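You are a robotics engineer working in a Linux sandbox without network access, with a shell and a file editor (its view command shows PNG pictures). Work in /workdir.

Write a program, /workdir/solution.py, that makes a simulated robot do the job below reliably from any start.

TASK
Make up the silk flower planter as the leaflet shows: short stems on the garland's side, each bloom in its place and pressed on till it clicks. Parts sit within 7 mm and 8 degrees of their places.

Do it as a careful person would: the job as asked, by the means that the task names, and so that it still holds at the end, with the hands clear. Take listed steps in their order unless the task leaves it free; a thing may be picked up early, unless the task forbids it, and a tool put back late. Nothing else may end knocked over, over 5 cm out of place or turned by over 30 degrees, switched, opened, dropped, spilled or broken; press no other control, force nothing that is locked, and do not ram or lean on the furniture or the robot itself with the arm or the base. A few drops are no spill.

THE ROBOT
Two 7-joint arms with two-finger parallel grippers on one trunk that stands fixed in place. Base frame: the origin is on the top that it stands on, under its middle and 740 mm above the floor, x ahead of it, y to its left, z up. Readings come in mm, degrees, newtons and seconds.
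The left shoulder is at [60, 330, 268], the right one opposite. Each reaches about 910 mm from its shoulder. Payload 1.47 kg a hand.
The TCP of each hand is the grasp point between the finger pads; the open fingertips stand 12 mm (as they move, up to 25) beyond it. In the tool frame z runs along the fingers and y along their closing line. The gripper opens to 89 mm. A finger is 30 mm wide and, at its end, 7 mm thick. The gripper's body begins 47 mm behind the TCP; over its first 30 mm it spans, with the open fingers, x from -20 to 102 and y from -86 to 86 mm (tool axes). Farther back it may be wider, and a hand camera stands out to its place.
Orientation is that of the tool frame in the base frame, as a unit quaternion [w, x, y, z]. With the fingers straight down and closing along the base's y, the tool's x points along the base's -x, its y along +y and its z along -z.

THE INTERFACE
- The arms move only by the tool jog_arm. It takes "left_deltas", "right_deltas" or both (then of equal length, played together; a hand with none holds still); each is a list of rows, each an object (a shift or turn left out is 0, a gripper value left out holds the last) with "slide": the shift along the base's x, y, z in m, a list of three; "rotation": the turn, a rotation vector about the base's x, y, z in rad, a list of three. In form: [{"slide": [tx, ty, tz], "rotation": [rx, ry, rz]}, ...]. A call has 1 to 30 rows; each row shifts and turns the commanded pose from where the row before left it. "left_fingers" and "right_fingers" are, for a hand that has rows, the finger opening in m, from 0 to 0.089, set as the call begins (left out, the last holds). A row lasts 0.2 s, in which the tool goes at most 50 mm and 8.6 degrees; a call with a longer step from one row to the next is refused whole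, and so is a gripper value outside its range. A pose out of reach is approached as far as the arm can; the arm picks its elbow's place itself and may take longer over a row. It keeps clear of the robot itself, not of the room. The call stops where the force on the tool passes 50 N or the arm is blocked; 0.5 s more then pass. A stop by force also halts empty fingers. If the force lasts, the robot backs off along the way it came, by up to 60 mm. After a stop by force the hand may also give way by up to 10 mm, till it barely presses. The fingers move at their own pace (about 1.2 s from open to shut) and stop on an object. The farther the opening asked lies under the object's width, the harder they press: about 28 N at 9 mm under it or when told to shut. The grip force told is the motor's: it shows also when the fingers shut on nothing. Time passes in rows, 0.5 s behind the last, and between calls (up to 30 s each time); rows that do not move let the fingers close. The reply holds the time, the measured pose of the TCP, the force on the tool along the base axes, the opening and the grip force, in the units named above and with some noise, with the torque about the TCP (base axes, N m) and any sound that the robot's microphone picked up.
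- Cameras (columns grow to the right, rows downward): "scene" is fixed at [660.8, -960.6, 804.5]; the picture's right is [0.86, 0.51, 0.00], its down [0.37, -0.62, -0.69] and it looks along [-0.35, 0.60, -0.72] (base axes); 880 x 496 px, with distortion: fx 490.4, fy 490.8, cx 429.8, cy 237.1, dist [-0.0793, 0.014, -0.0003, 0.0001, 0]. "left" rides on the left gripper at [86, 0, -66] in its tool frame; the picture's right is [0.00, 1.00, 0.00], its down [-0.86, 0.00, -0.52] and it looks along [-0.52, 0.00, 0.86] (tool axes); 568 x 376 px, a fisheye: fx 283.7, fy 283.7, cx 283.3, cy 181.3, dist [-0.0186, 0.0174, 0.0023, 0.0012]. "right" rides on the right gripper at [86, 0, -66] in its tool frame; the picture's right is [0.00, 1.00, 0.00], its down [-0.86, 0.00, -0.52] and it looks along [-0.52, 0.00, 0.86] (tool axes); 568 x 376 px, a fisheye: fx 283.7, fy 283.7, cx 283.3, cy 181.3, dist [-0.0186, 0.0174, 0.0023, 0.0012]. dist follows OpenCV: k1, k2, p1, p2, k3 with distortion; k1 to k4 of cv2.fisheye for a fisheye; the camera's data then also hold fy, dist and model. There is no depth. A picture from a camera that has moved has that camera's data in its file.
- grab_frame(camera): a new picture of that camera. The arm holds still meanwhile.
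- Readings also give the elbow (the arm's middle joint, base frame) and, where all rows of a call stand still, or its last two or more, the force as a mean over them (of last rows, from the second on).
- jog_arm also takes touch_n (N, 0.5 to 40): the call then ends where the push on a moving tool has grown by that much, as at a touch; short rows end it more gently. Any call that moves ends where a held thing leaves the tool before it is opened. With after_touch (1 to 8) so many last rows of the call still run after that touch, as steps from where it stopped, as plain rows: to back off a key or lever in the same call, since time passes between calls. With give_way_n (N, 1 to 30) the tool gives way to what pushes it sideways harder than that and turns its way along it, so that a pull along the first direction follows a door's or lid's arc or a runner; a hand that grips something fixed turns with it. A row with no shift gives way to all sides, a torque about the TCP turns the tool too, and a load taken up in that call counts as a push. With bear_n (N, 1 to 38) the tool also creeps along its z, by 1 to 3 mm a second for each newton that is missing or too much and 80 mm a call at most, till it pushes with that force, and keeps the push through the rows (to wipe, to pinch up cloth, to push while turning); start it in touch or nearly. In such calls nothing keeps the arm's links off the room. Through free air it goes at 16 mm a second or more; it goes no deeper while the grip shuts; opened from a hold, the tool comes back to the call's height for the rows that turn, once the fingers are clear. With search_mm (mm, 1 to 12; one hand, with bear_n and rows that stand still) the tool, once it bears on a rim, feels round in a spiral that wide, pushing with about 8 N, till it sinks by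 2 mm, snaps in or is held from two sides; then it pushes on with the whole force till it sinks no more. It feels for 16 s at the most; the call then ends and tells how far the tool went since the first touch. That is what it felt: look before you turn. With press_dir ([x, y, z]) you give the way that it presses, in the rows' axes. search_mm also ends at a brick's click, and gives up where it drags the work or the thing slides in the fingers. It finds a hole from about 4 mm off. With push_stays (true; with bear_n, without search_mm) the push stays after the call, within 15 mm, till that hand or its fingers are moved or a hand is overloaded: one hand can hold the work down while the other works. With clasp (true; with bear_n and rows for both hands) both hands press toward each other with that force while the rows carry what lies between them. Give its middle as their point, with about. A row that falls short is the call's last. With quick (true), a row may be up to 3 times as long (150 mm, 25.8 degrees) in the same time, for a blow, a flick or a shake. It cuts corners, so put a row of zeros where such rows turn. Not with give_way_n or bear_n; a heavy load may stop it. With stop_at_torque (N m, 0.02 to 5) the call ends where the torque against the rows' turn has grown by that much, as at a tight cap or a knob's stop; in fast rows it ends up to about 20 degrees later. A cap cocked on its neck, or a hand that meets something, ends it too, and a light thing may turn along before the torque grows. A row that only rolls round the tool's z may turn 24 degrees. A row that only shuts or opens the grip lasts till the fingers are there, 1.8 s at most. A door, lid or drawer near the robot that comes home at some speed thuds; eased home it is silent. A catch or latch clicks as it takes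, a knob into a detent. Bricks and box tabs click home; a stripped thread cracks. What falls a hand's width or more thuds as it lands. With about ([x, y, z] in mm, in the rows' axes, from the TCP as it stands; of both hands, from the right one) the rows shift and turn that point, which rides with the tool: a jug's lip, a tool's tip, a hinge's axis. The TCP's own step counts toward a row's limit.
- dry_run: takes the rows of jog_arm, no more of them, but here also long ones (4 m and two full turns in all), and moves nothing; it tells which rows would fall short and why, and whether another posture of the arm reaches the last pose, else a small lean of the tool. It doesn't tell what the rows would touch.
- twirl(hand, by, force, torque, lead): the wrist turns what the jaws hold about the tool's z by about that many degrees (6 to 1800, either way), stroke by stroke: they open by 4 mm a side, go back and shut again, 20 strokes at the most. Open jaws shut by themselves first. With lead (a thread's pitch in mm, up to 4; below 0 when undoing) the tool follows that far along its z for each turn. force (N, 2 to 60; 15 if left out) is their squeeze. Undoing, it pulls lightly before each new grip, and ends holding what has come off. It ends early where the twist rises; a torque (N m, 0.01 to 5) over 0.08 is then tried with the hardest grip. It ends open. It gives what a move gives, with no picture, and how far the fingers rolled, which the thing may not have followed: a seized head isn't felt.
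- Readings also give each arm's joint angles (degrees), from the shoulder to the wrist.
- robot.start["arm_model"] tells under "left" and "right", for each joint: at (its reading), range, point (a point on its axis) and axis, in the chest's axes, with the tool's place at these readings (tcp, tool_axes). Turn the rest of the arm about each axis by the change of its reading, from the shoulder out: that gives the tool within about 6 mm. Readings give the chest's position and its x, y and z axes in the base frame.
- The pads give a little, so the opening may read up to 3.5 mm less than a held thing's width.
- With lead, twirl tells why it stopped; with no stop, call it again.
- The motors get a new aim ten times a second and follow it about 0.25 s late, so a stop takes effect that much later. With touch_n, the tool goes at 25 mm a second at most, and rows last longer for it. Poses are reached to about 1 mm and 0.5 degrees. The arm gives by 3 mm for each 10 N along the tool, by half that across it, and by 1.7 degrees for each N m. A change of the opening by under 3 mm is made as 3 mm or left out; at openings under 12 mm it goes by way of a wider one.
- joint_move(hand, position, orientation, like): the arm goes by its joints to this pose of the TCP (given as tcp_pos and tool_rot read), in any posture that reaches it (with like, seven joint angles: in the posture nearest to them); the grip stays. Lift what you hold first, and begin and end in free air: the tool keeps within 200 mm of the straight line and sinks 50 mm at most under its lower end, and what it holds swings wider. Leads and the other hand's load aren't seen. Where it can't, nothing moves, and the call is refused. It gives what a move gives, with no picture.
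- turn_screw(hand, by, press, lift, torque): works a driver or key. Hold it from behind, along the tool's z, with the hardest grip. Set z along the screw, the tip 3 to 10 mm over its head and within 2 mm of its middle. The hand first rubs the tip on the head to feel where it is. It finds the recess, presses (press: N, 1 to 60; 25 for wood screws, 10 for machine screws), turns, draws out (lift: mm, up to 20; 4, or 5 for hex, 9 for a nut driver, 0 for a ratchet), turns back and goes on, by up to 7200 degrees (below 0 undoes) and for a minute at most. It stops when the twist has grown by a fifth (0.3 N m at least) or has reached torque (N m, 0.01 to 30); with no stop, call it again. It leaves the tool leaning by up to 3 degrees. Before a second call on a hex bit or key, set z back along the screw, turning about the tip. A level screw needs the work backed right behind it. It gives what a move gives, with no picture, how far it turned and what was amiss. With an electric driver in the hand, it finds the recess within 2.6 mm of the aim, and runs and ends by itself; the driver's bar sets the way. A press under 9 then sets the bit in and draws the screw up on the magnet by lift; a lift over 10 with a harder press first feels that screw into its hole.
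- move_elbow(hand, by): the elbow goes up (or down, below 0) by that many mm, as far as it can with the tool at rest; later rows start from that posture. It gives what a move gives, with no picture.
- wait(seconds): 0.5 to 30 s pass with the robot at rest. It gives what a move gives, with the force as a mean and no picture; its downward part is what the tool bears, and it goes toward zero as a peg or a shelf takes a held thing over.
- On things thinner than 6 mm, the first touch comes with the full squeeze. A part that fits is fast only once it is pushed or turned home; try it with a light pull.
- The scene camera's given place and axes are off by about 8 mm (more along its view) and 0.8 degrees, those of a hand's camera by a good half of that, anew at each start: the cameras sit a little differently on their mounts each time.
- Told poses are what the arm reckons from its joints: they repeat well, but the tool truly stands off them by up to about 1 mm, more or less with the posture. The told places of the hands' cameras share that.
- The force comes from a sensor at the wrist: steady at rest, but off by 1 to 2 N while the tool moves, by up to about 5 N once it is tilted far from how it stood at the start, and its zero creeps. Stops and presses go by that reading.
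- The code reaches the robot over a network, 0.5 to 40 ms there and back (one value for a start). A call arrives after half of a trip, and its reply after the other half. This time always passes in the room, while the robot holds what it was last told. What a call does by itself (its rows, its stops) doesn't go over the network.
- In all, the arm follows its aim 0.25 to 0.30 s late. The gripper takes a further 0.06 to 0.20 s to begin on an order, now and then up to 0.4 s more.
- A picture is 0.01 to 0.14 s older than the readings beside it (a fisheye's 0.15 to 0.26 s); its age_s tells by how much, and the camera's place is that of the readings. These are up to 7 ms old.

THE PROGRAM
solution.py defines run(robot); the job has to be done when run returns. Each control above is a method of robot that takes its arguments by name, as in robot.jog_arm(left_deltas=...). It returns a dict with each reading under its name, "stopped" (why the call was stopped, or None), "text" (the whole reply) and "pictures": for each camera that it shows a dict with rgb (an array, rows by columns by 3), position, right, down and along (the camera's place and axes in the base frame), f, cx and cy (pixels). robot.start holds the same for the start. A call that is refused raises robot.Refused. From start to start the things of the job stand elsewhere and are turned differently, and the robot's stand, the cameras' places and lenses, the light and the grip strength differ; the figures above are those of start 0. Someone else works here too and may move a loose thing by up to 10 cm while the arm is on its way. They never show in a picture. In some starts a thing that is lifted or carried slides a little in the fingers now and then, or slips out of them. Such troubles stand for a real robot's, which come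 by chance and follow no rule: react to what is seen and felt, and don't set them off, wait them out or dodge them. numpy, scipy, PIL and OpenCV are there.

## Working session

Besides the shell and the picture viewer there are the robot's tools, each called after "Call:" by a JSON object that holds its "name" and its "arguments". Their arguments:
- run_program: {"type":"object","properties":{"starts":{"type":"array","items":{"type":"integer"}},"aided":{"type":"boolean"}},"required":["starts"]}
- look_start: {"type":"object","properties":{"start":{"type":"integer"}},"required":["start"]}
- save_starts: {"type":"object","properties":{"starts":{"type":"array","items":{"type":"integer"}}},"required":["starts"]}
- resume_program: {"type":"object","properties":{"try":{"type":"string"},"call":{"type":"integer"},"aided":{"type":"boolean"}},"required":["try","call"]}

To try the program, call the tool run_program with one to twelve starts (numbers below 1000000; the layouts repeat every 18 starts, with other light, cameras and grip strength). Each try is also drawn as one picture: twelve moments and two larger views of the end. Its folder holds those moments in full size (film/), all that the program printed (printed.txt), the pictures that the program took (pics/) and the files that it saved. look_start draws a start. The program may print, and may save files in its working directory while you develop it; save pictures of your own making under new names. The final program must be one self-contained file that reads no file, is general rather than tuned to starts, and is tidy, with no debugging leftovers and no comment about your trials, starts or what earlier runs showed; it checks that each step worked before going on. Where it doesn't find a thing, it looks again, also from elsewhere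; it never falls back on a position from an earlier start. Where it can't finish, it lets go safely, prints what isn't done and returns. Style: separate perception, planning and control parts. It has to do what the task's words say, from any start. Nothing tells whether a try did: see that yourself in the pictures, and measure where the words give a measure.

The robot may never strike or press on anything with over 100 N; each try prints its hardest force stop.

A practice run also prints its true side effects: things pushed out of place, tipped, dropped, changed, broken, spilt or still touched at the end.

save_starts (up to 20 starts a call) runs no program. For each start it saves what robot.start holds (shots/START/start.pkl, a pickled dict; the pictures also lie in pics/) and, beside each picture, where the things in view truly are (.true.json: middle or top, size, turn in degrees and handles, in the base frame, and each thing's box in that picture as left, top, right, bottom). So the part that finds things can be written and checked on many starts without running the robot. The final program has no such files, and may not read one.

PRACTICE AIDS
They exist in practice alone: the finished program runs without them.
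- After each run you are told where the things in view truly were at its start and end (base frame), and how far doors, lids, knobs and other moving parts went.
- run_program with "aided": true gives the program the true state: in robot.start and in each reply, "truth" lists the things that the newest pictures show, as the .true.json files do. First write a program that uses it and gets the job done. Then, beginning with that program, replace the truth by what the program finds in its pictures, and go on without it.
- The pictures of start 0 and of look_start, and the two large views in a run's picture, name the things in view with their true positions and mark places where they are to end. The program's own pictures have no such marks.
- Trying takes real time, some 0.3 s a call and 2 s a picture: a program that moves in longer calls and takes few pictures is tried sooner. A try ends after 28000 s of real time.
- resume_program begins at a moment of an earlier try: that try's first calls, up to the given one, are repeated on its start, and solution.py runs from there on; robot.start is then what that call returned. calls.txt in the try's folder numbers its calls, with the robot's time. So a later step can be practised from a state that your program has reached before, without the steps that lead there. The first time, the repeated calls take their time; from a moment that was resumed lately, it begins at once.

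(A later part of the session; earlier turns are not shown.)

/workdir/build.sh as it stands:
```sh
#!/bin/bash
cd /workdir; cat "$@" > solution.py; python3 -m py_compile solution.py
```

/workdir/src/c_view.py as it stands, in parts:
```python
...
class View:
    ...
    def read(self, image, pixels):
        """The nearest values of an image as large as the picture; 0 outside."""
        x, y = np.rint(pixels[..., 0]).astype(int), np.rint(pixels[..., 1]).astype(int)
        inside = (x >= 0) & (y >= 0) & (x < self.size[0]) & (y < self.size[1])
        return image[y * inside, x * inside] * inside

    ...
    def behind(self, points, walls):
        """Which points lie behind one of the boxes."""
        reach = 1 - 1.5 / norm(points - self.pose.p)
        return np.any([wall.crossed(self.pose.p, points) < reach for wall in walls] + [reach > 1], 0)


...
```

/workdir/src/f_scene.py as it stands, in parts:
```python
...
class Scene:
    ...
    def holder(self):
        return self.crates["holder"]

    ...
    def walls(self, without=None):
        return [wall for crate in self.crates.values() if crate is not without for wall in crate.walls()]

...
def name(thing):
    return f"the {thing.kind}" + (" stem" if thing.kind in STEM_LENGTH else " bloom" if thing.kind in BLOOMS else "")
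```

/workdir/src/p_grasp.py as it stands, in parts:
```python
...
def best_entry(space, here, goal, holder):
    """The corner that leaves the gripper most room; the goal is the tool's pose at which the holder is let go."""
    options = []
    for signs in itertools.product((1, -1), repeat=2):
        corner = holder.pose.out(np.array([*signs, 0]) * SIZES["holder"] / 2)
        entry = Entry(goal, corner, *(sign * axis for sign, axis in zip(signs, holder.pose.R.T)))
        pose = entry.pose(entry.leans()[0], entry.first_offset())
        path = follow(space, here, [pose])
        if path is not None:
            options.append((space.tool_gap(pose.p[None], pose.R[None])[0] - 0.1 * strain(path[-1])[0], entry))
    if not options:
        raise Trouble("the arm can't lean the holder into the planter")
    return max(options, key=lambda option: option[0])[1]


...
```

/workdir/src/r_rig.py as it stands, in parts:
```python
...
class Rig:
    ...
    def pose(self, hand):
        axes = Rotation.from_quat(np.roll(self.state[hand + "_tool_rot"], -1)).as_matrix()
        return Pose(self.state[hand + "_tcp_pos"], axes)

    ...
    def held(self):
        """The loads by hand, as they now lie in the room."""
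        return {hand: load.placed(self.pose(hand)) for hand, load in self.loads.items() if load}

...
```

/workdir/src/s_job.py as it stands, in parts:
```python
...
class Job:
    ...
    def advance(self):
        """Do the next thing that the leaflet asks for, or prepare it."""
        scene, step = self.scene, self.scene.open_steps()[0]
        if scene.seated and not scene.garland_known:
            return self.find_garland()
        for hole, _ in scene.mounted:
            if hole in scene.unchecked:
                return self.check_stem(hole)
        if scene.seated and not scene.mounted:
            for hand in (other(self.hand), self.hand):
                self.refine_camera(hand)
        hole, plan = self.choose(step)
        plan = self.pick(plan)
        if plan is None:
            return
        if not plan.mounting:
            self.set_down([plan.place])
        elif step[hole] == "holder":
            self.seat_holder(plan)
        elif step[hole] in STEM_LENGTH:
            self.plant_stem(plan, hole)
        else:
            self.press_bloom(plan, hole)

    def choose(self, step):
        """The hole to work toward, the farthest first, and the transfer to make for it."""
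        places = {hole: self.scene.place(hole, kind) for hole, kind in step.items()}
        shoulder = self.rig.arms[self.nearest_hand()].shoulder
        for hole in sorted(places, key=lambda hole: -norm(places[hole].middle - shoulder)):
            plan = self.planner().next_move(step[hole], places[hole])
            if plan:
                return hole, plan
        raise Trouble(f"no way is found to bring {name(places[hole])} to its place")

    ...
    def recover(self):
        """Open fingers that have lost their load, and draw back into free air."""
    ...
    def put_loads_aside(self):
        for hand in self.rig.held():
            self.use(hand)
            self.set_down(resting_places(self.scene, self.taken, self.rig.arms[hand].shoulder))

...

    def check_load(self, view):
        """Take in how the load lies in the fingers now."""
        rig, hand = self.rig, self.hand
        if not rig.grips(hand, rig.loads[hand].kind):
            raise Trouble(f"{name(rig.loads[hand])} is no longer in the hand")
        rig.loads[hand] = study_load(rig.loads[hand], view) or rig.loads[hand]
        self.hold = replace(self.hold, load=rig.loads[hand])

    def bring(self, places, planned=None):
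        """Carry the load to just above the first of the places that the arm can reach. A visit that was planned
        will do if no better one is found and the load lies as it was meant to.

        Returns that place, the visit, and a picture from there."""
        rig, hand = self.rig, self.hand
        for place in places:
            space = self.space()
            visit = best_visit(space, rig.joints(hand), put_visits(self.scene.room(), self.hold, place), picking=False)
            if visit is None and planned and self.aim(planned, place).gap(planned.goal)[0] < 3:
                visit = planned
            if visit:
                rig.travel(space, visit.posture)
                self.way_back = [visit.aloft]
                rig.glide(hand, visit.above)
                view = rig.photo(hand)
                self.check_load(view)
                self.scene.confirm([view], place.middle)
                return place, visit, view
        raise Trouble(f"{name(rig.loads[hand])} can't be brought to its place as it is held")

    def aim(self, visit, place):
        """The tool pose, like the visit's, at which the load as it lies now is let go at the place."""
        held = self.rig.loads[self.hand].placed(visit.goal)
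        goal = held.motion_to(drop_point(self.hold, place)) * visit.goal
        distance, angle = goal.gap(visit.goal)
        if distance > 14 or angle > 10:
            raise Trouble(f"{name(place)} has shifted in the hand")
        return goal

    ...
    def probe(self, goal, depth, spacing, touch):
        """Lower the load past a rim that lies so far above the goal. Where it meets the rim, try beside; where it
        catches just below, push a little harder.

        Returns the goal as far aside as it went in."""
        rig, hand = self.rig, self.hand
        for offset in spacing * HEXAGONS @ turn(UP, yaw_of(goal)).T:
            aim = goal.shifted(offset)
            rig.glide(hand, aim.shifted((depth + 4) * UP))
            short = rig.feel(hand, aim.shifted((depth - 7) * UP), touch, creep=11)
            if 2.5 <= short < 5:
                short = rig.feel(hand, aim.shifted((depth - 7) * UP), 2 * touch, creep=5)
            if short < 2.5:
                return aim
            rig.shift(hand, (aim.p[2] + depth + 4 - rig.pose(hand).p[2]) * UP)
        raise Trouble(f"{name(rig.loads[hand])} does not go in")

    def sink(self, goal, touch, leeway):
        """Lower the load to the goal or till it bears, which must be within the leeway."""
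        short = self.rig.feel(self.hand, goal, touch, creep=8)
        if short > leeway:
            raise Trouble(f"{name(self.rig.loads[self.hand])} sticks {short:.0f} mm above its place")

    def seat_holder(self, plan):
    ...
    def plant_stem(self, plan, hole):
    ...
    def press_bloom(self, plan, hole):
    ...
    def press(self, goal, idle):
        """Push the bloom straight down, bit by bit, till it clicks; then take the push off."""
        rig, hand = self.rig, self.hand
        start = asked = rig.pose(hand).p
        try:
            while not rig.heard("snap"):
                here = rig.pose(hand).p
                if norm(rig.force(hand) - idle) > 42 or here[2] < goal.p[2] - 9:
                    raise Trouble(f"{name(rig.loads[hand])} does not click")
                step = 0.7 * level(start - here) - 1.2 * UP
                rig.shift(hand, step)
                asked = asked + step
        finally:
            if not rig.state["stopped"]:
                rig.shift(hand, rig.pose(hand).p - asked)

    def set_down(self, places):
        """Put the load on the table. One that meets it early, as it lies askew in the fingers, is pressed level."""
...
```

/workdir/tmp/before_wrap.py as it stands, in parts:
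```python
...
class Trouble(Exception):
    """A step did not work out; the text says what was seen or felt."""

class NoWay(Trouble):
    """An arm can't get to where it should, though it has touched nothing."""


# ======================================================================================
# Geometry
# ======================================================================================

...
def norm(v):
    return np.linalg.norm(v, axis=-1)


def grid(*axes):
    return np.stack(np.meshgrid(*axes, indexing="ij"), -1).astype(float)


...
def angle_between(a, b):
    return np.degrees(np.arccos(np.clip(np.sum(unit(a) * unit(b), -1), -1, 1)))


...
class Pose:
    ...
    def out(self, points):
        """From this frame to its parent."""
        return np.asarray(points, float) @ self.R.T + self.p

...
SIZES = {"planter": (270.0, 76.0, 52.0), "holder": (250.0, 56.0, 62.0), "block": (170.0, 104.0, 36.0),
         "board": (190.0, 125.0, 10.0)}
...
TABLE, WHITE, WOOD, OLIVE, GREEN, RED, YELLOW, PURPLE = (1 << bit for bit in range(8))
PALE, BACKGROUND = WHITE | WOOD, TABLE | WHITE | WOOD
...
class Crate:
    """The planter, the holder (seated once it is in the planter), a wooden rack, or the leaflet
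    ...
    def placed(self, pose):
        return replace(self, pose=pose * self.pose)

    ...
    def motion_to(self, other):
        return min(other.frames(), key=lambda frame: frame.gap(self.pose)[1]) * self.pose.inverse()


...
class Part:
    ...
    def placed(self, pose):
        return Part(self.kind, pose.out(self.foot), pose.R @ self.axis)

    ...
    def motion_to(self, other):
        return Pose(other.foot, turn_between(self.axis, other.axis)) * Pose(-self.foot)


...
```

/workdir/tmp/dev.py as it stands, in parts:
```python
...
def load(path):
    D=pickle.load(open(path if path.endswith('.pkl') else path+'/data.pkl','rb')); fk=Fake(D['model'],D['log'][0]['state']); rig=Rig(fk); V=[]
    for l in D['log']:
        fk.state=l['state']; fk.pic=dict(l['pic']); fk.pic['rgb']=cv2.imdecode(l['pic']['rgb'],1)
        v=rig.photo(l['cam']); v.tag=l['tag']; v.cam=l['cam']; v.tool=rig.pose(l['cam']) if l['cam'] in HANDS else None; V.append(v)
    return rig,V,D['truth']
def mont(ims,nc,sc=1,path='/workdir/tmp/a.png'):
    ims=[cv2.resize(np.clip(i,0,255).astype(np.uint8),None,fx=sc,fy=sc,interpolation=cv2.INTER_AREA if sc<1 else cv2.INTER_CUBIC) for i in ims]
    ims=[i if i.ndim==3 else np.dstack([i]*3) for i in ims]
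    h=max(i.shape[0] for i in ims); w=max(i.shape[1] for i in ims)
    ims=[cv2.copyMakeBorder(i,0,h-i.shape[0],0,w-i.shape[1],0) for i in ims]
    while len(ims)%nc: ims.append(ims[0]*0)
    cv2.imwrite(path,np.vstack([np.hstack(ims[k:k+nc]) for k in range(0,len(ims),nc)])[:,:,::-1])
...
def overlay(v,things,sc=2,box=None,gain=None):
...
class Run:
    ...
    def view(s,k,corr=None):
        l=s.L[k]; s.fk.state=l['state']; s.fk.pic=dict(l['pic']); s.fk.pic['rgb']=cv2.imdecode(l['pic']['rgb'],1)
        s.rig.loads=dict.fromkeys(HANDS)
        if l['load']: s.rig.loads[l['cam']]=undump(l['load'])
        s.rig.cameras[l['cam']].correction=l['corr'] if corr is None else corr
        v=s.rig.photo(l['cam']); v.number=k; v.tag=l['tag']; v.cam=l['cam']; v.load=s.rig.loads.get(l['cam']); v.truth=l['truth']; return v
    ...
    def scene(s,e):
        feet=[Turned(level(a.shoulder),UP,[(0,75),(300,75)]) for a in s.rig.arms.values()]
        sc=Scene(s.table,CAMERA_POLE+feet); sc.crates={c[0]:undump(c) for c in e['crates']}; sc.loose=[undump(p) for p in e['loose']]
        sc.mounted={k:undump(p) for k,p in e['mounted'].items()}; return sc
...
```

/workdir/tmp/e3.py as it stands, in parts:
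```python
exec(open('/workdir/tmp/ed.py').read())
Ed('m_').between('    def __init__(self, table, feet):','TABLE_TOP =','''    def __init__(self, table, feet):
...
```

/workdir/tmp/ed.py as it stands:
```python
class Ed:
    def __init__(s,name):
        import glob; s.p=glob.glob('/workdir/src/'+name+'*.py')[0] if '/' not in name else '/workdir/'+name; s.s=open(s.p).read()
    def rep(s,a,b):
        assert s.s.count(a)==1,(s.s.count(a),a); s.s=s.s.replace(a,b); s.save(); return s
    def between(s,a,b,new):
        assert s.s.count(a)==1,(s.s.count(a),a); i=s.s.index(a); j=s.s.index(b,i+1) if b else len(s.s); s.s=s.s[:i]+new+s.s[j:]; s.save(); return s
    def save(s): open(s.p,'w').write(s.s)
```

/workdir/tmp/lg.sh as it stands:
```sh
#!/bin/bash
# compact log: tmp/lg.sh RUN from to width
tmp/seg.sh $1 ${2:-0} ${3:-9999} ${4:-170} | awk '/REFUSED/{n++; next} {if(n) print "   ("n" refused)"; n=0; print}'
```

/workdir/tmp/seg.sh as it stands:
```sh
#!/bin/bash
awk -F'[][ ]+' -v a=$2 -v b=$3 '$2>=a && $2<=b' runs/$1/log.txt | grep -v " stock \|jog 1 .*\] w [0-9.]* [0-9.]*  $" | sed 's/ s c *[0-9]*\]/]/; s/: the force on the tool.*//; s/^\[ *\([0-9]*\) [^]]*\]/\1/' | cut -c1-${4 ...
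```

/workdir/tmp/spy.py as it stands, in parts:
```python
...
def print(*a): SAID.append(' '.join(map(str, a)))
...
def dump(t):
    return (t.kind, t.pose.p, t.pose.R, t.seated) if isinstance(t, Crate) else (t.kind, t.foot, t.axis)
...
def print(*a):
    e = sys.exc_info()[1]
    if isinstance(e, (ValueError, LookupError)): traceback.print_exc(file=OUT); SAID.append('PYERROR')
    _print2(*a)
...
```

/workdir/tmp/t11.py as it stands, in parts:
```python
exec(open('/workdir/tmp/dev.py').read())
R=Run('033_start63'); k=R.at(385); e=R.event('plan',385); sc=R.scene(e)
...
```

View /workdir/tmp/a.png

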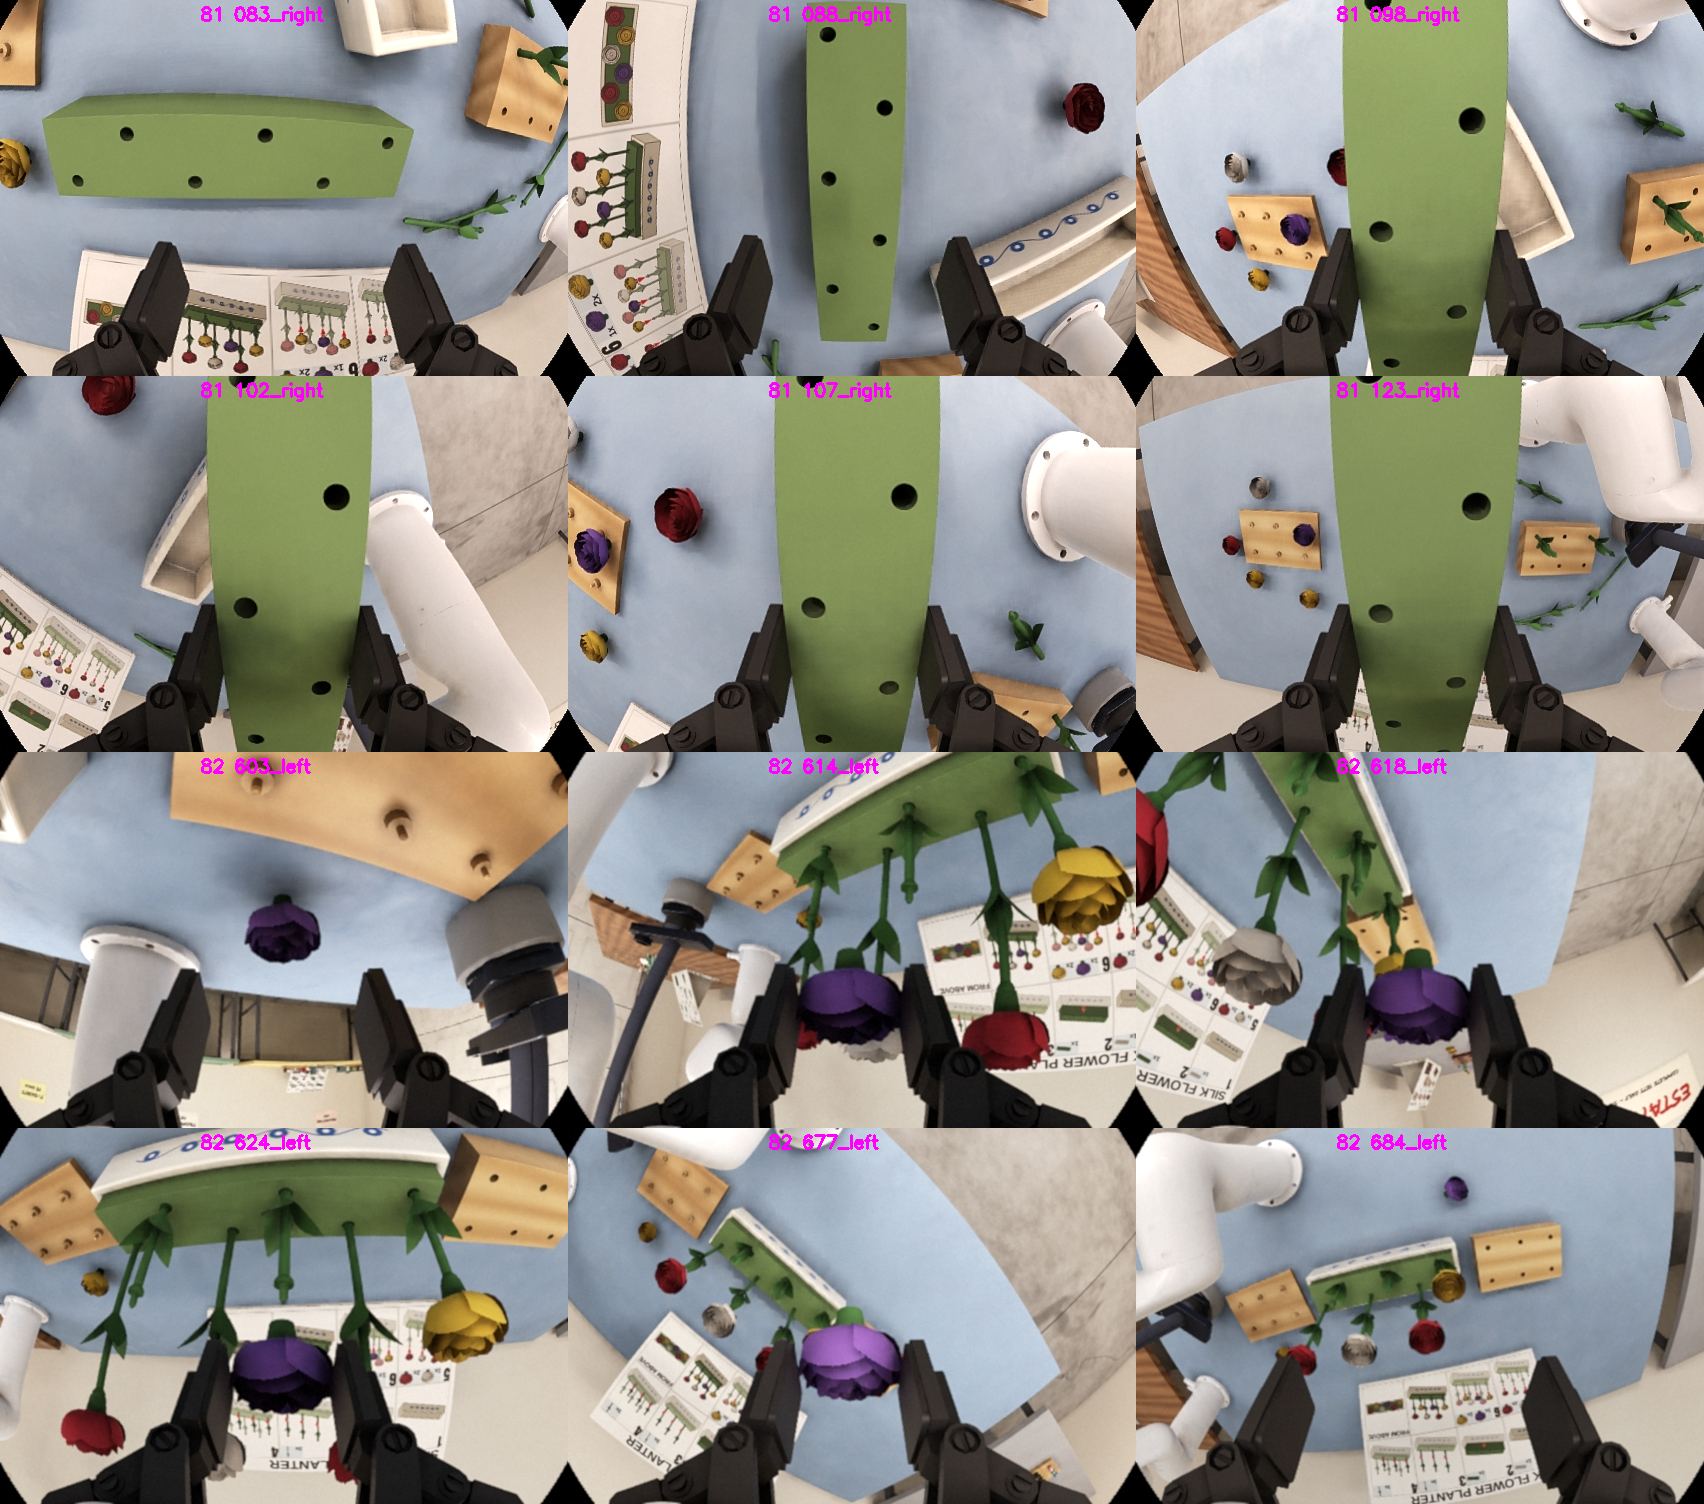

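```bash
cd /workdir && python3 - <<'E'
exec(open('tmp/ed.py').read())
Ed('a_').rep('''class NoWay(Trouble):
    """An arm can't get to where it should, though it has touched nothing."""
''','''class NoWay(Trouble):
    """An arm can't get to where it should, though it has touched nothing."""


class Misfit(Trouble):
    """The load does not go to its place as it is held. Nothing hints that other things have moved."""
''')
e=Ed('s_')
e.between('''        if plan is None:
            return
        if not plan.mounting:''','''    def choose(''','''        if plan and plan.mounting:
            self.put_home(plan, hole)
        elif plan:
            self.set_down([plan.place])

''')
e.rep('''    def check_load(self, view):''','''    def put_home(self, plan, hole):
        """Mount the load. One that doesn't go home is set down at once, to be taken afresh."""
        try:
            if plan.thing.kind == "holder":
                self.seat_holder(plan)
            elif plan.thing.is_stem:
                self.plant_stem(plan, hole)
            else:
                self.press_bloom(plan, hole)
        except Misfit:
            self.recover()
            self.put_loads_aside()
            raise

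    def check_load(self, view):''')
for t in ('''f"{name(rig.loads[hand])} can't be brought''','''f"{name(place)} has shifted''','''f"{name(rig.loads[hand])} does not go in''','''f"{name(self.rig.loads[self.hand])} sticks''','''f"{name(rig.loads[hand])} does not click'''):
    e.rep('raise Trouble('+t,'raise Misfit('+t)
Ed('p_').rep('''raise Trouble("the arm can't lean''','''raise Misfit("the arm can't lean''')
E
diff -r src_bak9 src; ./build.sh src/*.py tmp/spy.py
```

```text
diff -r src_bak9/a_head.py src/a_head.py
30a31,34
> class Misfit(Trouble):
>     """The load does not go to its place as it is held. Nothing hints that other things have moved."""
> 
> 
diff -r src_bak9/p_grasp.py src/p_grasp.py
302c302
<         raise Trouble("the arm can't lean the holder into the planter")
---
>         raise Misfit("the arm can't lean the holder into the planter")
diff -r src_bak9/s_job.py src/s_job.py
53,55c53,55
<         if plan is None:
<             return
<         if not plan.mounting:
---
>         if plan and plan.mounting:
>             self.put_home(plan, hole)
>         elif plan:
57,62d56
<         elif step[hole] == "holder":
<             self.seat_holder(plan)
<         elif step[hole] in STEM_LENGTH:
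<             self.plant_stem(plan, hole)
<         else:
<             self.press_bloom(plan, hole)
353a348,361
>     def put_home(self, plan, hole):
>         """Mount the load. One that doesn't go home is set down at once, to be taken afresh."""
>         try:
>             if plan.thing.kind == "holder":
>                 self.seat_holder(plan)
>             elif plan.thing.is_stem:
>                 self.plant_stem(plan, hole)
>             else:
>                 self.press_bloom(plan, hole)
>         except Misfit:
>             self.recover()
>             self.put_loads_aside()
>             raise
> 
381c389
<         raise Trouble(f"{name(rig.loads[hand])} can't be brought to its place as it is held")
---
>         raise Misfit(f"{name(rig.loads[hand])} can't be brought to its place as it is held")
389c397
<             raise Trouble(f"{name(place)} has shifted in the hand")
---
>             raise Misfit(f"{name(place)} has shifted in the hand")
414c422
<         raise Trouble(f"{name(rig.loads[hand])} does not go in")
---
>         raise Misfit(f"{name(rig.loads[hand])} does not go in")
420c428
<             raise Trouble(f"{name(self.rig.loads[self.hand])} sticks {short:.0f} mm above its place")
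---
>             raise Misfit(f"{name(self.rig.loads[self.hand])} sticks {short:.0f} mm above its place")
493c501
<                     raise Trouble(f"{name(rig.loads[hand])} does not click")
---
>                     raise Misfit(f"{name(rig.loads[hand])} does not click")
```

Call:
{"name": "run_program", "arguments": {"starts": [81,82,63,70], "aided": true}}

```text
start 81: the program ran to its end; ended at 1147 s after 737 calls; force stops 0; side effects: none; picture: runs/036_start81/film.png
truly, at the start (base frame, mm): garland planter middle [278.0, -348.0, 26.0], turned 68.0 degrees; stem holder middle [475.0, -244.0, 31.0], turned -43.0 degrees; short stem middle [115.0, -69.0, 66.0], turned -43.0 degrees; long stem middle [133.0, 89.0, 11.0], turned 4.0 degrees; short stem middle [141.0, -208.0, 12.0], turned -65.0 degrees; long stem middle [298.0, 39.0, 8.0], turned -117.0 degrees; short stem middle [205.0, -154.0, 66.0], turned -43.0 degrees; long stem middle [342.0, 20.0, 11.0], turned -144.0 degrees; silk bloom middle [636.0, -368.0, 20.0], turned 147.0 degrees; silk bloom middle [393.0, -444.0, 20.0], turned -118.0 degrees; silk bloom middle [513.0, -463.0, 30.0], turned -88.0 degrees; silk bloom middle [509.0, -594.0, 20.0], turned 7.0 degrees; silk bloom middle [697.0, -493.0, 20.0], turned -160.0 degrees; silk bloom middle [670.0, -584.0, 20.0], turned -106.0 degrees; planter leaflet middle [622.0, -35.0, 133.0], turned -49.0 degrees; bloom board middle [582.0, -502.0, 12.0], turned -50.0 degrees
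truly, at the end (base frame, mm): garland planter middle [279.0, -348.0, 26.0], turned 68.0 degrees; stem holder middle [279.0, -348.0, 39.0], turned -112.0 degrees; short stem middle [315.0, -299.0, 87.0], turned -103.0 degrees; long stem middle [299.0, -244.0, 115.0], turned -164.0 degrees; short stem middle [258.0, -448.0, 87.0], turned 58.0 degrees; long stem middle [237.0, -404.0, 115.0], turned -141.0 degrees; short stem middle [283.0, -377.0, 87.0], turned -137.0 degrees; long stem middle [269.0, -326.0, 115.0], turned -125.0 degrees; silk bloom middle [316.0, -294.0, 160.0], turned -152.0 degrees; silk bloom middle [306.0, -242.0, 215.0], turned -49.0 degrees; silk bloom middle [288.0, -375.0, 160.0], turned -98.0 degrees; silk bloom middle [271.0, -322.0, 215.0], turned 6.0 degrees; silk bloom middle [256.0, -454.0, 160.0], turned -68.0 degrees; silk bloom middle [241.0, -404.0, 215.0], turned -48.0 degrees
Trouble: the fingers closed to 33 mm on the red bloom. | The planter is made up.

start 82: the program ran to its end; ended at 1028 s after 692 calls; force stops 0; side effects: none; picture: runs/036_start82/film.png
truly, at the start (base frame, mm): garland planter middle [339.0, 269.0, 26.0], turned -135.0 degrees; stem holder middle [417.0, 191.0, 31.0], turned -135.0 degrees; short stem middle [316.0, 448.0, 12.0], turned 91.0 degrees; long stem middle [597.0, 453.0, 94.0], turned -135.0 degrees; short stem middle [705.0, 389.0, 9.0], turned -16.0 degrees; long stem middle [539.0, 329.0, 8.0], turned -84.0 degrees; short stem middle [481.0, 593.0, 12.0], turned -94.0 degrees; long stem middle [441.0, 108.0, 11.0], turned 19.0 degrees; silk bloom middle [184.0, 59.0, 30.0], turned -7.0 degrees; silk bloom middle [330.0, 35.0, 20.0], turned -175.0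 degrees; silk bloom middle [88.0, 163.0, 20.0], turned 173.0 degrees; silk bloom middle [262.0, 334.0, 20.0], turned -32.0 degrees; silk bloom middle [239.0, -16.0, 20.0], turned 128.0 degrees; silk bloom middle [97.0, 1.0, 30.0], turned 150.0 degrees; stem block middle [534.0, 435.0, 18.0], turned -135.0 degrees; planter leaflet middle [643.0, 68.0, 133.0], turned -134.0 degrees
truly, at the end (base frame, mm): garland planter middle [340.0, 268.0, 26.0], turned -136.0 degrees; stem holder middle [338.0, 268.0, 39.0], turned -136.0 degrees; short stem middle [402.0, 347.0, 87.0], turned -98.0 degrees; long stem middle [333.0, 237.0, 115.0], turned -108.0 degrees; short stem middle [280.0, 231.0, 87.0], turned -119.0 degrees; long stem middle [271.0, 184.0, 115.0], turned 154.0 degrees; short stem middle [345.0, 292.0, 87.0], turned -38.0 degrees; long stem middle [392.0, 299.0, 115.0], turned -179.0 degrees; silk bloom middle [403.0, 352.0, 160.0], turned 135.0 degrees; silk bloom middle [399.0, 298.0, 215.0], turned 178.0 degrees; silk bloom middle [341.0, 296.0, 160.0], turned 1.0 degrees; silk bloom middle [334.0, 242.0, 215.0], turned -137.0 degrees; silk bloom middle [284.0, 235.0, 160.0], turned -157.0 degrees; silk bloom middle [276.0, 179.0, 215.0], turned 149.0 degrees
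Trouble: the garland is not seen on either side. | The planter is made up.

start 63: the program ran to its end; ended at 1099 s after 726 calls; force stops 0; side effects: none; picture: runs/036_start63/film.png
truly, at the start (base frame, mm): garland planter middle [278.0, -348.0, 26.0], turned 68.0 degrees; stem holder middle [475.0, -244.0, 31.0], turned -43.0 degrees; short stem middle [115.0, -69.0, 66.0], turned -43.0 degrees; long stem middle [133.0, 89.0, 11.0], turned 4.0 degrees; short stem middle [141.0, -208.0, 12.0], turned -65.0 degrees; long stem middle [298.0, 39.0, 8.0], turned -117.0 degrees; short stem middle [205.0, -154.0, 66.0], turned -43.0 degrees; long stem middle [342.0, 20.0, 11.0], turned -144.0 degrees; silk bloom middle [636.0, -368.0, 20.0], turned 147.0 degrees; silk bloom middle [393.0, -444.0, 20.0], turned -118.0 degrees; silk bloom middle [513.0, -463.0, 30.0], turned -88.0 degrees; silk bloom middle [509.0, -594.0, 20.0], turned 7.0 degrees; silk bloom middle [697.0, -493.0, 20.0], turned -160.0 degrees; silk bloom middle [670.0, -584.0, 20.0], turned -106.0 degrees; planter leaflet middle [622.0, -35.0, 133.0], turned -49.0 degrees; bloom board middle [582.0, -502.0, 12.0], turned -50.0 degrees
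truly, at the end (base frame, mm): garland planter middle [278.0, -348.0, 26.0], turned 68.0 degrees; stem holder middle [277.0, -348.0, 39.0], turned -112.0 degrees; short stem middle [283.0, -379.0, 87.0], turned -109.0 degrees; long stem middle [298.0, -246.0, 115.0], turned -168.0 degrees; short stem middle [249.0, -450.0, 87.0], turned 147.0 degrees; long stem middle [267.0, -327.0, 115.0], turned -128.0 degrees; short stem middle [313.0, -300.0, 87.0], turned -108.0 degrees; long stem middle [238.0, -406.0, 115.0], turned -119.0 degrees; silk bloom middle [254.0, -454.0, 160.0], turned 151.0 degrees; silk bloom middle [242.0, -403.0, 215.0], turned -148.0 degrees; silk bloom middle [285.0, -376.0, 160.0], turned -129.0 degrees; silk bloom middle [270.0, -323.0, 215.0], turned -8.0 degrees; silk bloom middle [315.0, -295.0, 160.0], turned 105.0 degrees; silk bloom middle [306.0, -245.0, 215.0], turned 157.0 degrees
Trouble: the right arm was stopped: stopped in row 4 (right hand): the held thing left the tool; the commanded pose is now the measured one. | The planter is made up.

start 70: the program ran to its end; ended at 1183 s after 801 calls; force stops 0; side effects: none; picture: runs/036_start70/film.png
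truly, at the start (base frame, mm): garland planter middle [339.0, 269.0, 26.0], turned -135.0 degrees; stem holder middle [397.0, 185.0, 31.0], turned -134.0 degrees; short stem middle [278.0, 334.0, 12.0], turned 59.0 degrees; long stem middle [438.0, 553.0, 14.0], turned -122.0 degrees; short stem middle [373.0, 547.0, 9.0], turned 12.0 degrees; long stem middle [553.0, 409.0, 94.0], turned -135.0 degrees; short stem middle [529.0, 173.0, 12.0], turned 60.0 degrees; long stem middle [635.0, 330.0, 11.0], turned -170.0 degrees; silk bloom middle [216.0, 126.0, 30.0], turned -132.0 degrees; silk bloom middle [167.0, 226.0, 20.0], turned -55.0 degrees; silk bloom middle [297.0, 38.0, 20.0], turned 66.0 degrees; silk bloom middle [114.0, 148.0, 20.0], turned 129.0 degrees; silk bloom middle [187.0, -61.0, 20.0], turned 58.0 degrees; silk bloom middle [79.0, 81.0, 20.0], turned -78.0 degrees; planter leaflet middle [618.0, 27.0, 133.0], turned -140.0 degrees; stem block middle [534.0, 435.0, 18.0], turned -135.0 degrees
truly, at the end (base frame, mm): garland planter middle [340.0, 269.0, 26.0], turned -136.0 degrees; stem holder middle [339.0, 269.0, 39.0], turned -136.0 degrees; short stem middle [284.0, 232.0, 87.0], turned -80.0 degrees; long stem middle [399.0, 303.0, 115.0], turned 10.0 degrees; short stem middle [400.0, 351.0, 87.0], turned -146.0 degrees; long stem middle [273.0, 181.0, 115.0], turned -125.0 degrees; short stem middle [344.0, 291.0, 87.0], turned -80.0 degrees; long stem middle [331.0, 245.0, 115.0], turned 157.0 degrees; silk bloom middle [216.0, 126.0, 30.0], turned -132.0 degrees; silk bloom middle [167.0, 226.0, 20.0], turned -55.0 degrees; silk bloom middle [297.0, 38.0, 20.0], turned 66.0 degrees; silk bloom middle [114.0, 148.0, 20.0],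 turned 129.0 degrees; silk bloom middle [187.0, -61.0, 20.0], turned 58.0 degrees; silk bloom middle [283.0, -155.0, 20.0], turned -159.0 degrees
ither side. | Trouble: the garland is not seen on either side. | Trouble: the garland is not seen on either side. | Trouble: the garland is not seen on either side. | Trouble: the garland is not seen on either side. | Trouble: the garland is not seen on either side. | Trouble: the garland is not seen on either side. | Trouble: the red bloom has shifted in the hand. | Not done: red, white, red, yellow, purple, yellow.
```

```bash
cd /workdir && tmp/lg.sh 036_start70 0 260 190 | head -70; echo; tmp/lg.sh 036_start82 80 175 190; cat > tmp/t13.py <<'E'
exec(open('/workdir/tmp/dev.py').read())
ims=[]
for nm,cnt in (('036_start70',9),('036_start82',3)):
    R=Run(nm); ks=[k for k,l in enumerate(R.L) if l['tag']=='find_garland']; print(nm,[(k,R.L[k]['n']) for k in ks])
    for k in ks[:cnt]:
        v=R.view(k); im=overlay(v,[],1); cv2.putText(im,f'{nm[-2:]} {k} n{R.L[k]["n"]}',(200,20),0,0.6,(255,0,255),2); ims.append(im)
mont(ims,3,1)
E
python3 tmp/t13.py
```

```text
50 calibrate left [0.03, -4.09, 8.93, -0.52, -0.02, 0.02] True
50 PLAN left holder [397.  184.8  31. ] -> [339.2 268.2  39. ] mount True cost 26+3+13 open 76.0
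60 calibrate left [-0.33, -3.81, 8.85, -0.48, 0.03, 0.02] True
66 restudy holder moved [0.1 0.2 0. ] err [0.1 0.  0. ] yaw -0.18 tilt 0.1/0
71    jog 9 [397.  184.9  69.9] F [0.5 0.  0.6] w 76.2 0.1  
74 picked left holder [397.1 185.   31. ] -> [339.2 268.2  39. ] mount True cost 26+3+13 open 76.0 w 56.1
80 load d [ 0.4 -0.1 -0.2] 0.0 | err [ 0.6 -0.2  0.4] yaw 0.17 tilt 11.7/12
84 load d [-0.1 -0.1  0.1] 0.0 | err [-0.2  0.2  0.5] yaw -0.05 tilt 0.0/0
85    jog 3 [348.3 260.9 140.3] F [ 0.7  0.6 -1.1] w 56.1 25.1  
86    jog 7 [348.1 260.9 128.7] F [ 0.6  0.6 -1.3] w 56.1 25.5  
87    jog 8 [352.1 264.6 128.1] F [ 0.6  0.7 -0.5] w 56.1 25.2 stopped in row 7 (left hand)
89    jog 8 [350.1 256.4 120.1] F [ 0.2  0.4 -1.1] w 56.1 25.9 stopped in row 7 (left hand)
90    jog 2 [339.8 267.9 114.3] F [ 2.4 -1.3 -0.6] w 56.1 25.0  
91    jog 8 [338.6 267.9  78.2] F [ 0.8 -0.2 -0.4] w 56.1 25.5  
108 TROUBLE the garland is not seen on either side ['run', 'run', 'advance', 'find_garland']
162 TROUBLE the garland is not seen on either side ['run', 'run', 'advance', 'find_garland']
215 TROUBLE the garland is not seen on either side ['run', 'run', 'advance', 'find_garland']

80 load d [ 0.1 -0.2 -0.4] 0.0 | err [-0.   0.  -0.3] yaw 0.13 tilt 11.4/12
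84 load d [-0.2 -0.3 -0. ] 0.1 | err [-0.6 -0.1  0.9] yaw 0.14 tilt 0.1/0
85    jog 3 [348.5 262.1 139.9] F [ 0.   0.2 -1. ] w 56.0 25.7  
86    jog 7 [349.  262.2 128.5] F [-0.4 -0.3 -1.2] w 56.0 26.4  
87    jog 8 [351.6 264.3 128.7] F [-0.2  0.2 -1.2] w 56.0 26.3 stopped in row 6 (left hand)
89    jog 8 [349.3 256.  119.3] F [-0.2  0.1 -1.4] w 56.0 26.1 stopped in row 7 (left hand)
90    jog 3 [339.2 266.9 115.1] F [ 1.6 -0.7 -1.1] w 56.0 26.4  
91    jog 8 [338.7 267.3  78.9] F [ 0.2 -0.7 -0.9] w 56.0 26.0  
108 TROUBLE the garland is not seen on either side ['run', 'run', 'advance', 'find_garland']
151 garland True -136
164 calibrate right [1.47, -1.95, 8.87, -0.03, -0.21, -0.15] True
164 PLAN left long [441.4 107.9  14.7] -> [395.  300.4 114.5] mount True cost 12+16+5 open 26
173 restudy long moved [-0.6  0.1  0.5] err mid [-0.3  0.   1.2] foot [-0.1 -0.3  0.7] tip [-0.4  0.4  1.8] lean 82.7/83
036_start70 [(23, 96), (24, 100), (25, 105), (26, 108), (38, 150), (39, 154), (40, 159), (41, 162), (53, 204), (54, 207), (55, 212), (56, 215), (68, 260), (69, 264), (70, 269), (71, 272), (83, 314), (84, 318), (85, 323), (86, 326), (98, 368), (99, 371), (100, 376), (101, 379), (113, 423), (114, 427), (115, 431), (116, 434), (128, 476)]
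036_start82 [(23, 96), (24, 100), (25, 105), (26, 108), (38, 151)]
```

View /workdir/tmp/a.png

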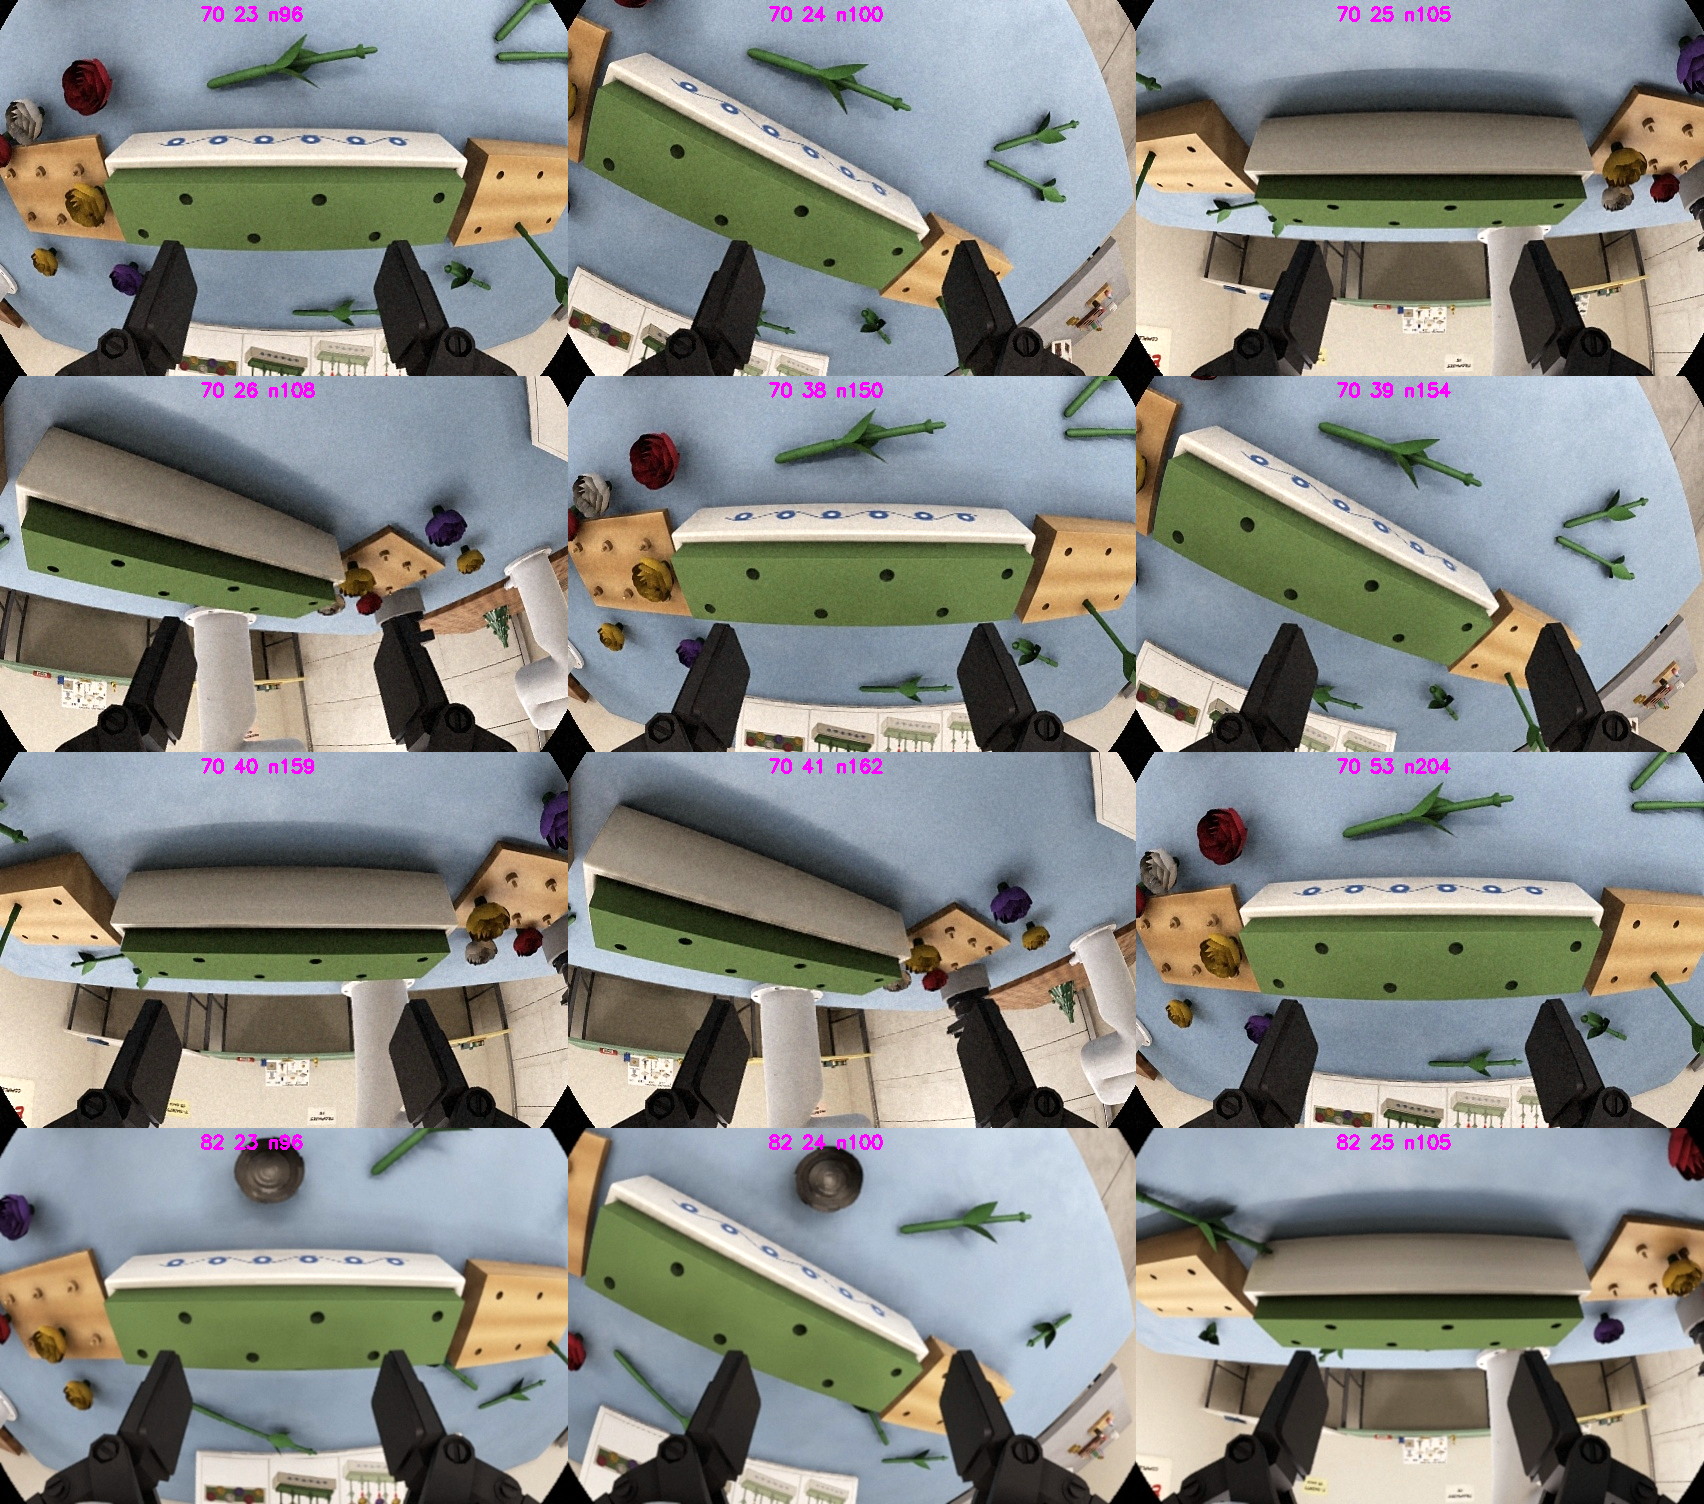

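```bash
cd /workdir && cat > tmp/t14.py <<'E'
exec(open('/workdir/tmp/dev.py').read())
import json
rows=[]
for path in sorted(glob.glob('/workdir/runs/03[236]_start*/data.pkl')+glob.glob('/workdir/runs/025_start*/data.pkl')):
    nm=path.split('/')[-2]; R=Run(nm)
    es=[e for e in R.E if e['what']=='plan' and e['kind']=='long']
    if not es: continue
    e=es[0]; sc=R.scene(e); planter=Crate('planter',sc.holder.placed(sc.holder.motion_to(sc.crates['planter'])).pose)
    g=[k for k,l in enumerate(R.L) if l['tag']=='find_garland']
    ks=[k for k,l in enumerate(R.L) if l['cam']!='scene' and l['n']<=e['n'] and k>=g[0]][:14]
    for k in ks:
        view=R.view(k); walls=sc.walls(sc.crates['planter'])
        for side in (-1,1):
            face = grid(np.arange(-90, 90), [side * (SIZES["planter"][1] / 2 + 0.3)], np.arange(12, 46))
            points = planter.pose.out(face.reshape(-1, 3))
            pixels = view.pixels(points)
            clear = (view.read(view.classes, pixels) & (TABLE | PALE | PURPLE) > 0) & ~view.behind(points, walls)
            sight = view.pose.p - points.mean(0); a=angle_between(sight, side * planter.pose.R[:, 1])
            if clear.mean()>0.5 and a<85:
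                blue = view.read(view.tint[..., 1], pixels)[clear]
                rows.append((nm,k,view.tag,side,round(float(norm(sight))),round(float(a)),round(float((blue > np.median(blue) + 0.2).mean()),3)))
pickle.dump(rows,open('/workdir/tmp/garl.pkl','wb'))
for side in (-1,1):
    for lo,hi in ((0,55),(55,62),(62,68),(68,74),(74,80),(80,85)):
        for dl,dh in ((0,420),(420,700)):
            v=[r[6] for r in rows if r[3]==side and lo<=r[5]<hi and dl<=r[4]<dh]
            if v: print(side,lo,hi,dl,len(v),np.percentile(v,[0,10,50,90,100]).round(3).tolist())
print([r for r in rows if r[0] in('036_start70','036_start82') and r[2]=='find_garland'])
print([ (r[0][-2:],r[5],r[6]) for r in rows if r[2]=='find_garland' and r[3]==-1])
E
python3 tmp/t14.py
```

```text
-1 0 55 0 36 [0.149, 0.158, 0.168, 0.177, 0.18]
-1 55 62 420 1 [0.087, 0.087, 0.087, 0.087, 0.087]
-1 62 68 0 2 [0.14, 0.142, 0.151, 0.16, 0.162]
-1 68 74 0 9 [0.05, 0.081, 0.107, 0.153, 0.153]
-1 68 74 420 1 [0.0, 0.0, 0.0, 0.0, 0.0]
-1 74 80 0 1 [0.0, 0.0, 0.0, 0.0, 0.0]
-1 74 80 420 1 [0.0, 0.0, 0.0, 0.0, 0.0]
-1 80 85 0 18 [0.0, 0.0, 0.0, 0.0, 0.0]
1 0 55 0 12 [0.0, 0.0, 0.0, 0.0, 0.0]
1 0 55 420 1 [0.0, 0.0, 0.0, 0.0, 0.0]
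1 55 62 420 2 [0.0, 0.0, 0.0, 0.0, 0.0]
1 62 68 0 1 [0.0, 0.0, 0.0, 0.0, 0.0]
1 62 68 420 5 [0.0, 0.0, 0.0, 0.0, 0.0]
1 68 74 0 9 [0.0, 0.0, 0.0, 0.0, 0.0]
1 68 74 420 2 [0.0, 0.0, 0.0, 0.0, 0.0]
1 74 80 0 3 [0.0, 0.0, 0.0, 0.0, 0.0]
1 74 80 420 1 [0.0, 0.0, 0.0, 0.0, 0.0]
1 80 85 0 20 [0.0, 0.0, 0.0, 0.0, 0.0]
1 80 85 420 5 [0.0, 0.0, 0.0, 0.0, 0.0]
[('036_start70', 23, 'find_garland', -1, 199, 66, 0.162), ('036_start70', 24, 'find_garland', -1, 200, 70, 0.153), ('036_start70', 25, 'find_garland', 1, 198, 37, 0.0), ('036_start70', 26, 'find_garland', 1, 198, 47, 0.0), ('036_start82', 23, 'find_garland', -1, 201, 69, 0.107), ('036_start82', 24, 'find_garland', -1, 201, 72, 0.09), ('036_start82', 25, 'find_garland', 1, 202, 39, 0.0), ('036_start82', 26, 'find_garland', 1, 201, 48, 0.0)]
[('36', 49, 0.151), ('37', 49, 0.171), ('38', 49, 0.167), ('39', 54, 0.149), ('41', 49, 0.166), ('42', 40, 0.168), ('43', 67, 0.14), ('43', 72, 0.111), ('44', 40, 0.167), ('45', 37, 0.175), ('46', 49, 0.166), ('47', 52, 0.159), ('48', 49, 0.169), ('49', 40, 0.175), ('50', 39, 0.18), ('51', 49, 0.167), ('52', 49, 0.171), ('53', 49, 0.157), ('54', 49, 0.17), ('55', 68, 0.153), ('55', 48, 0.177), ('56', 47, 0.169), ('57', 39, 0.177), ('58', 49, 0.177), ('59', 50, 0.167), ('60', 41, 0.17), ('61', 49, 0.167), ('62', 40, 0.164), ('63', 38, 0.162), ('64', 50, 0.155), ('65', 52, 0.164), ('66', 49, 0.171), ('67', 41, 0.165), ('68', 37, 0.169), ('69', 49, 0.175), ('70', 49, 0.18), ('71', 50, 0.16), ('63', 38, 0.172), ('70', 66, 0.162), ('70', 70, 0.153), ('81', 36, 0.174), ('82', 69, 0.107), ('82', 72, 0.09)]
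```

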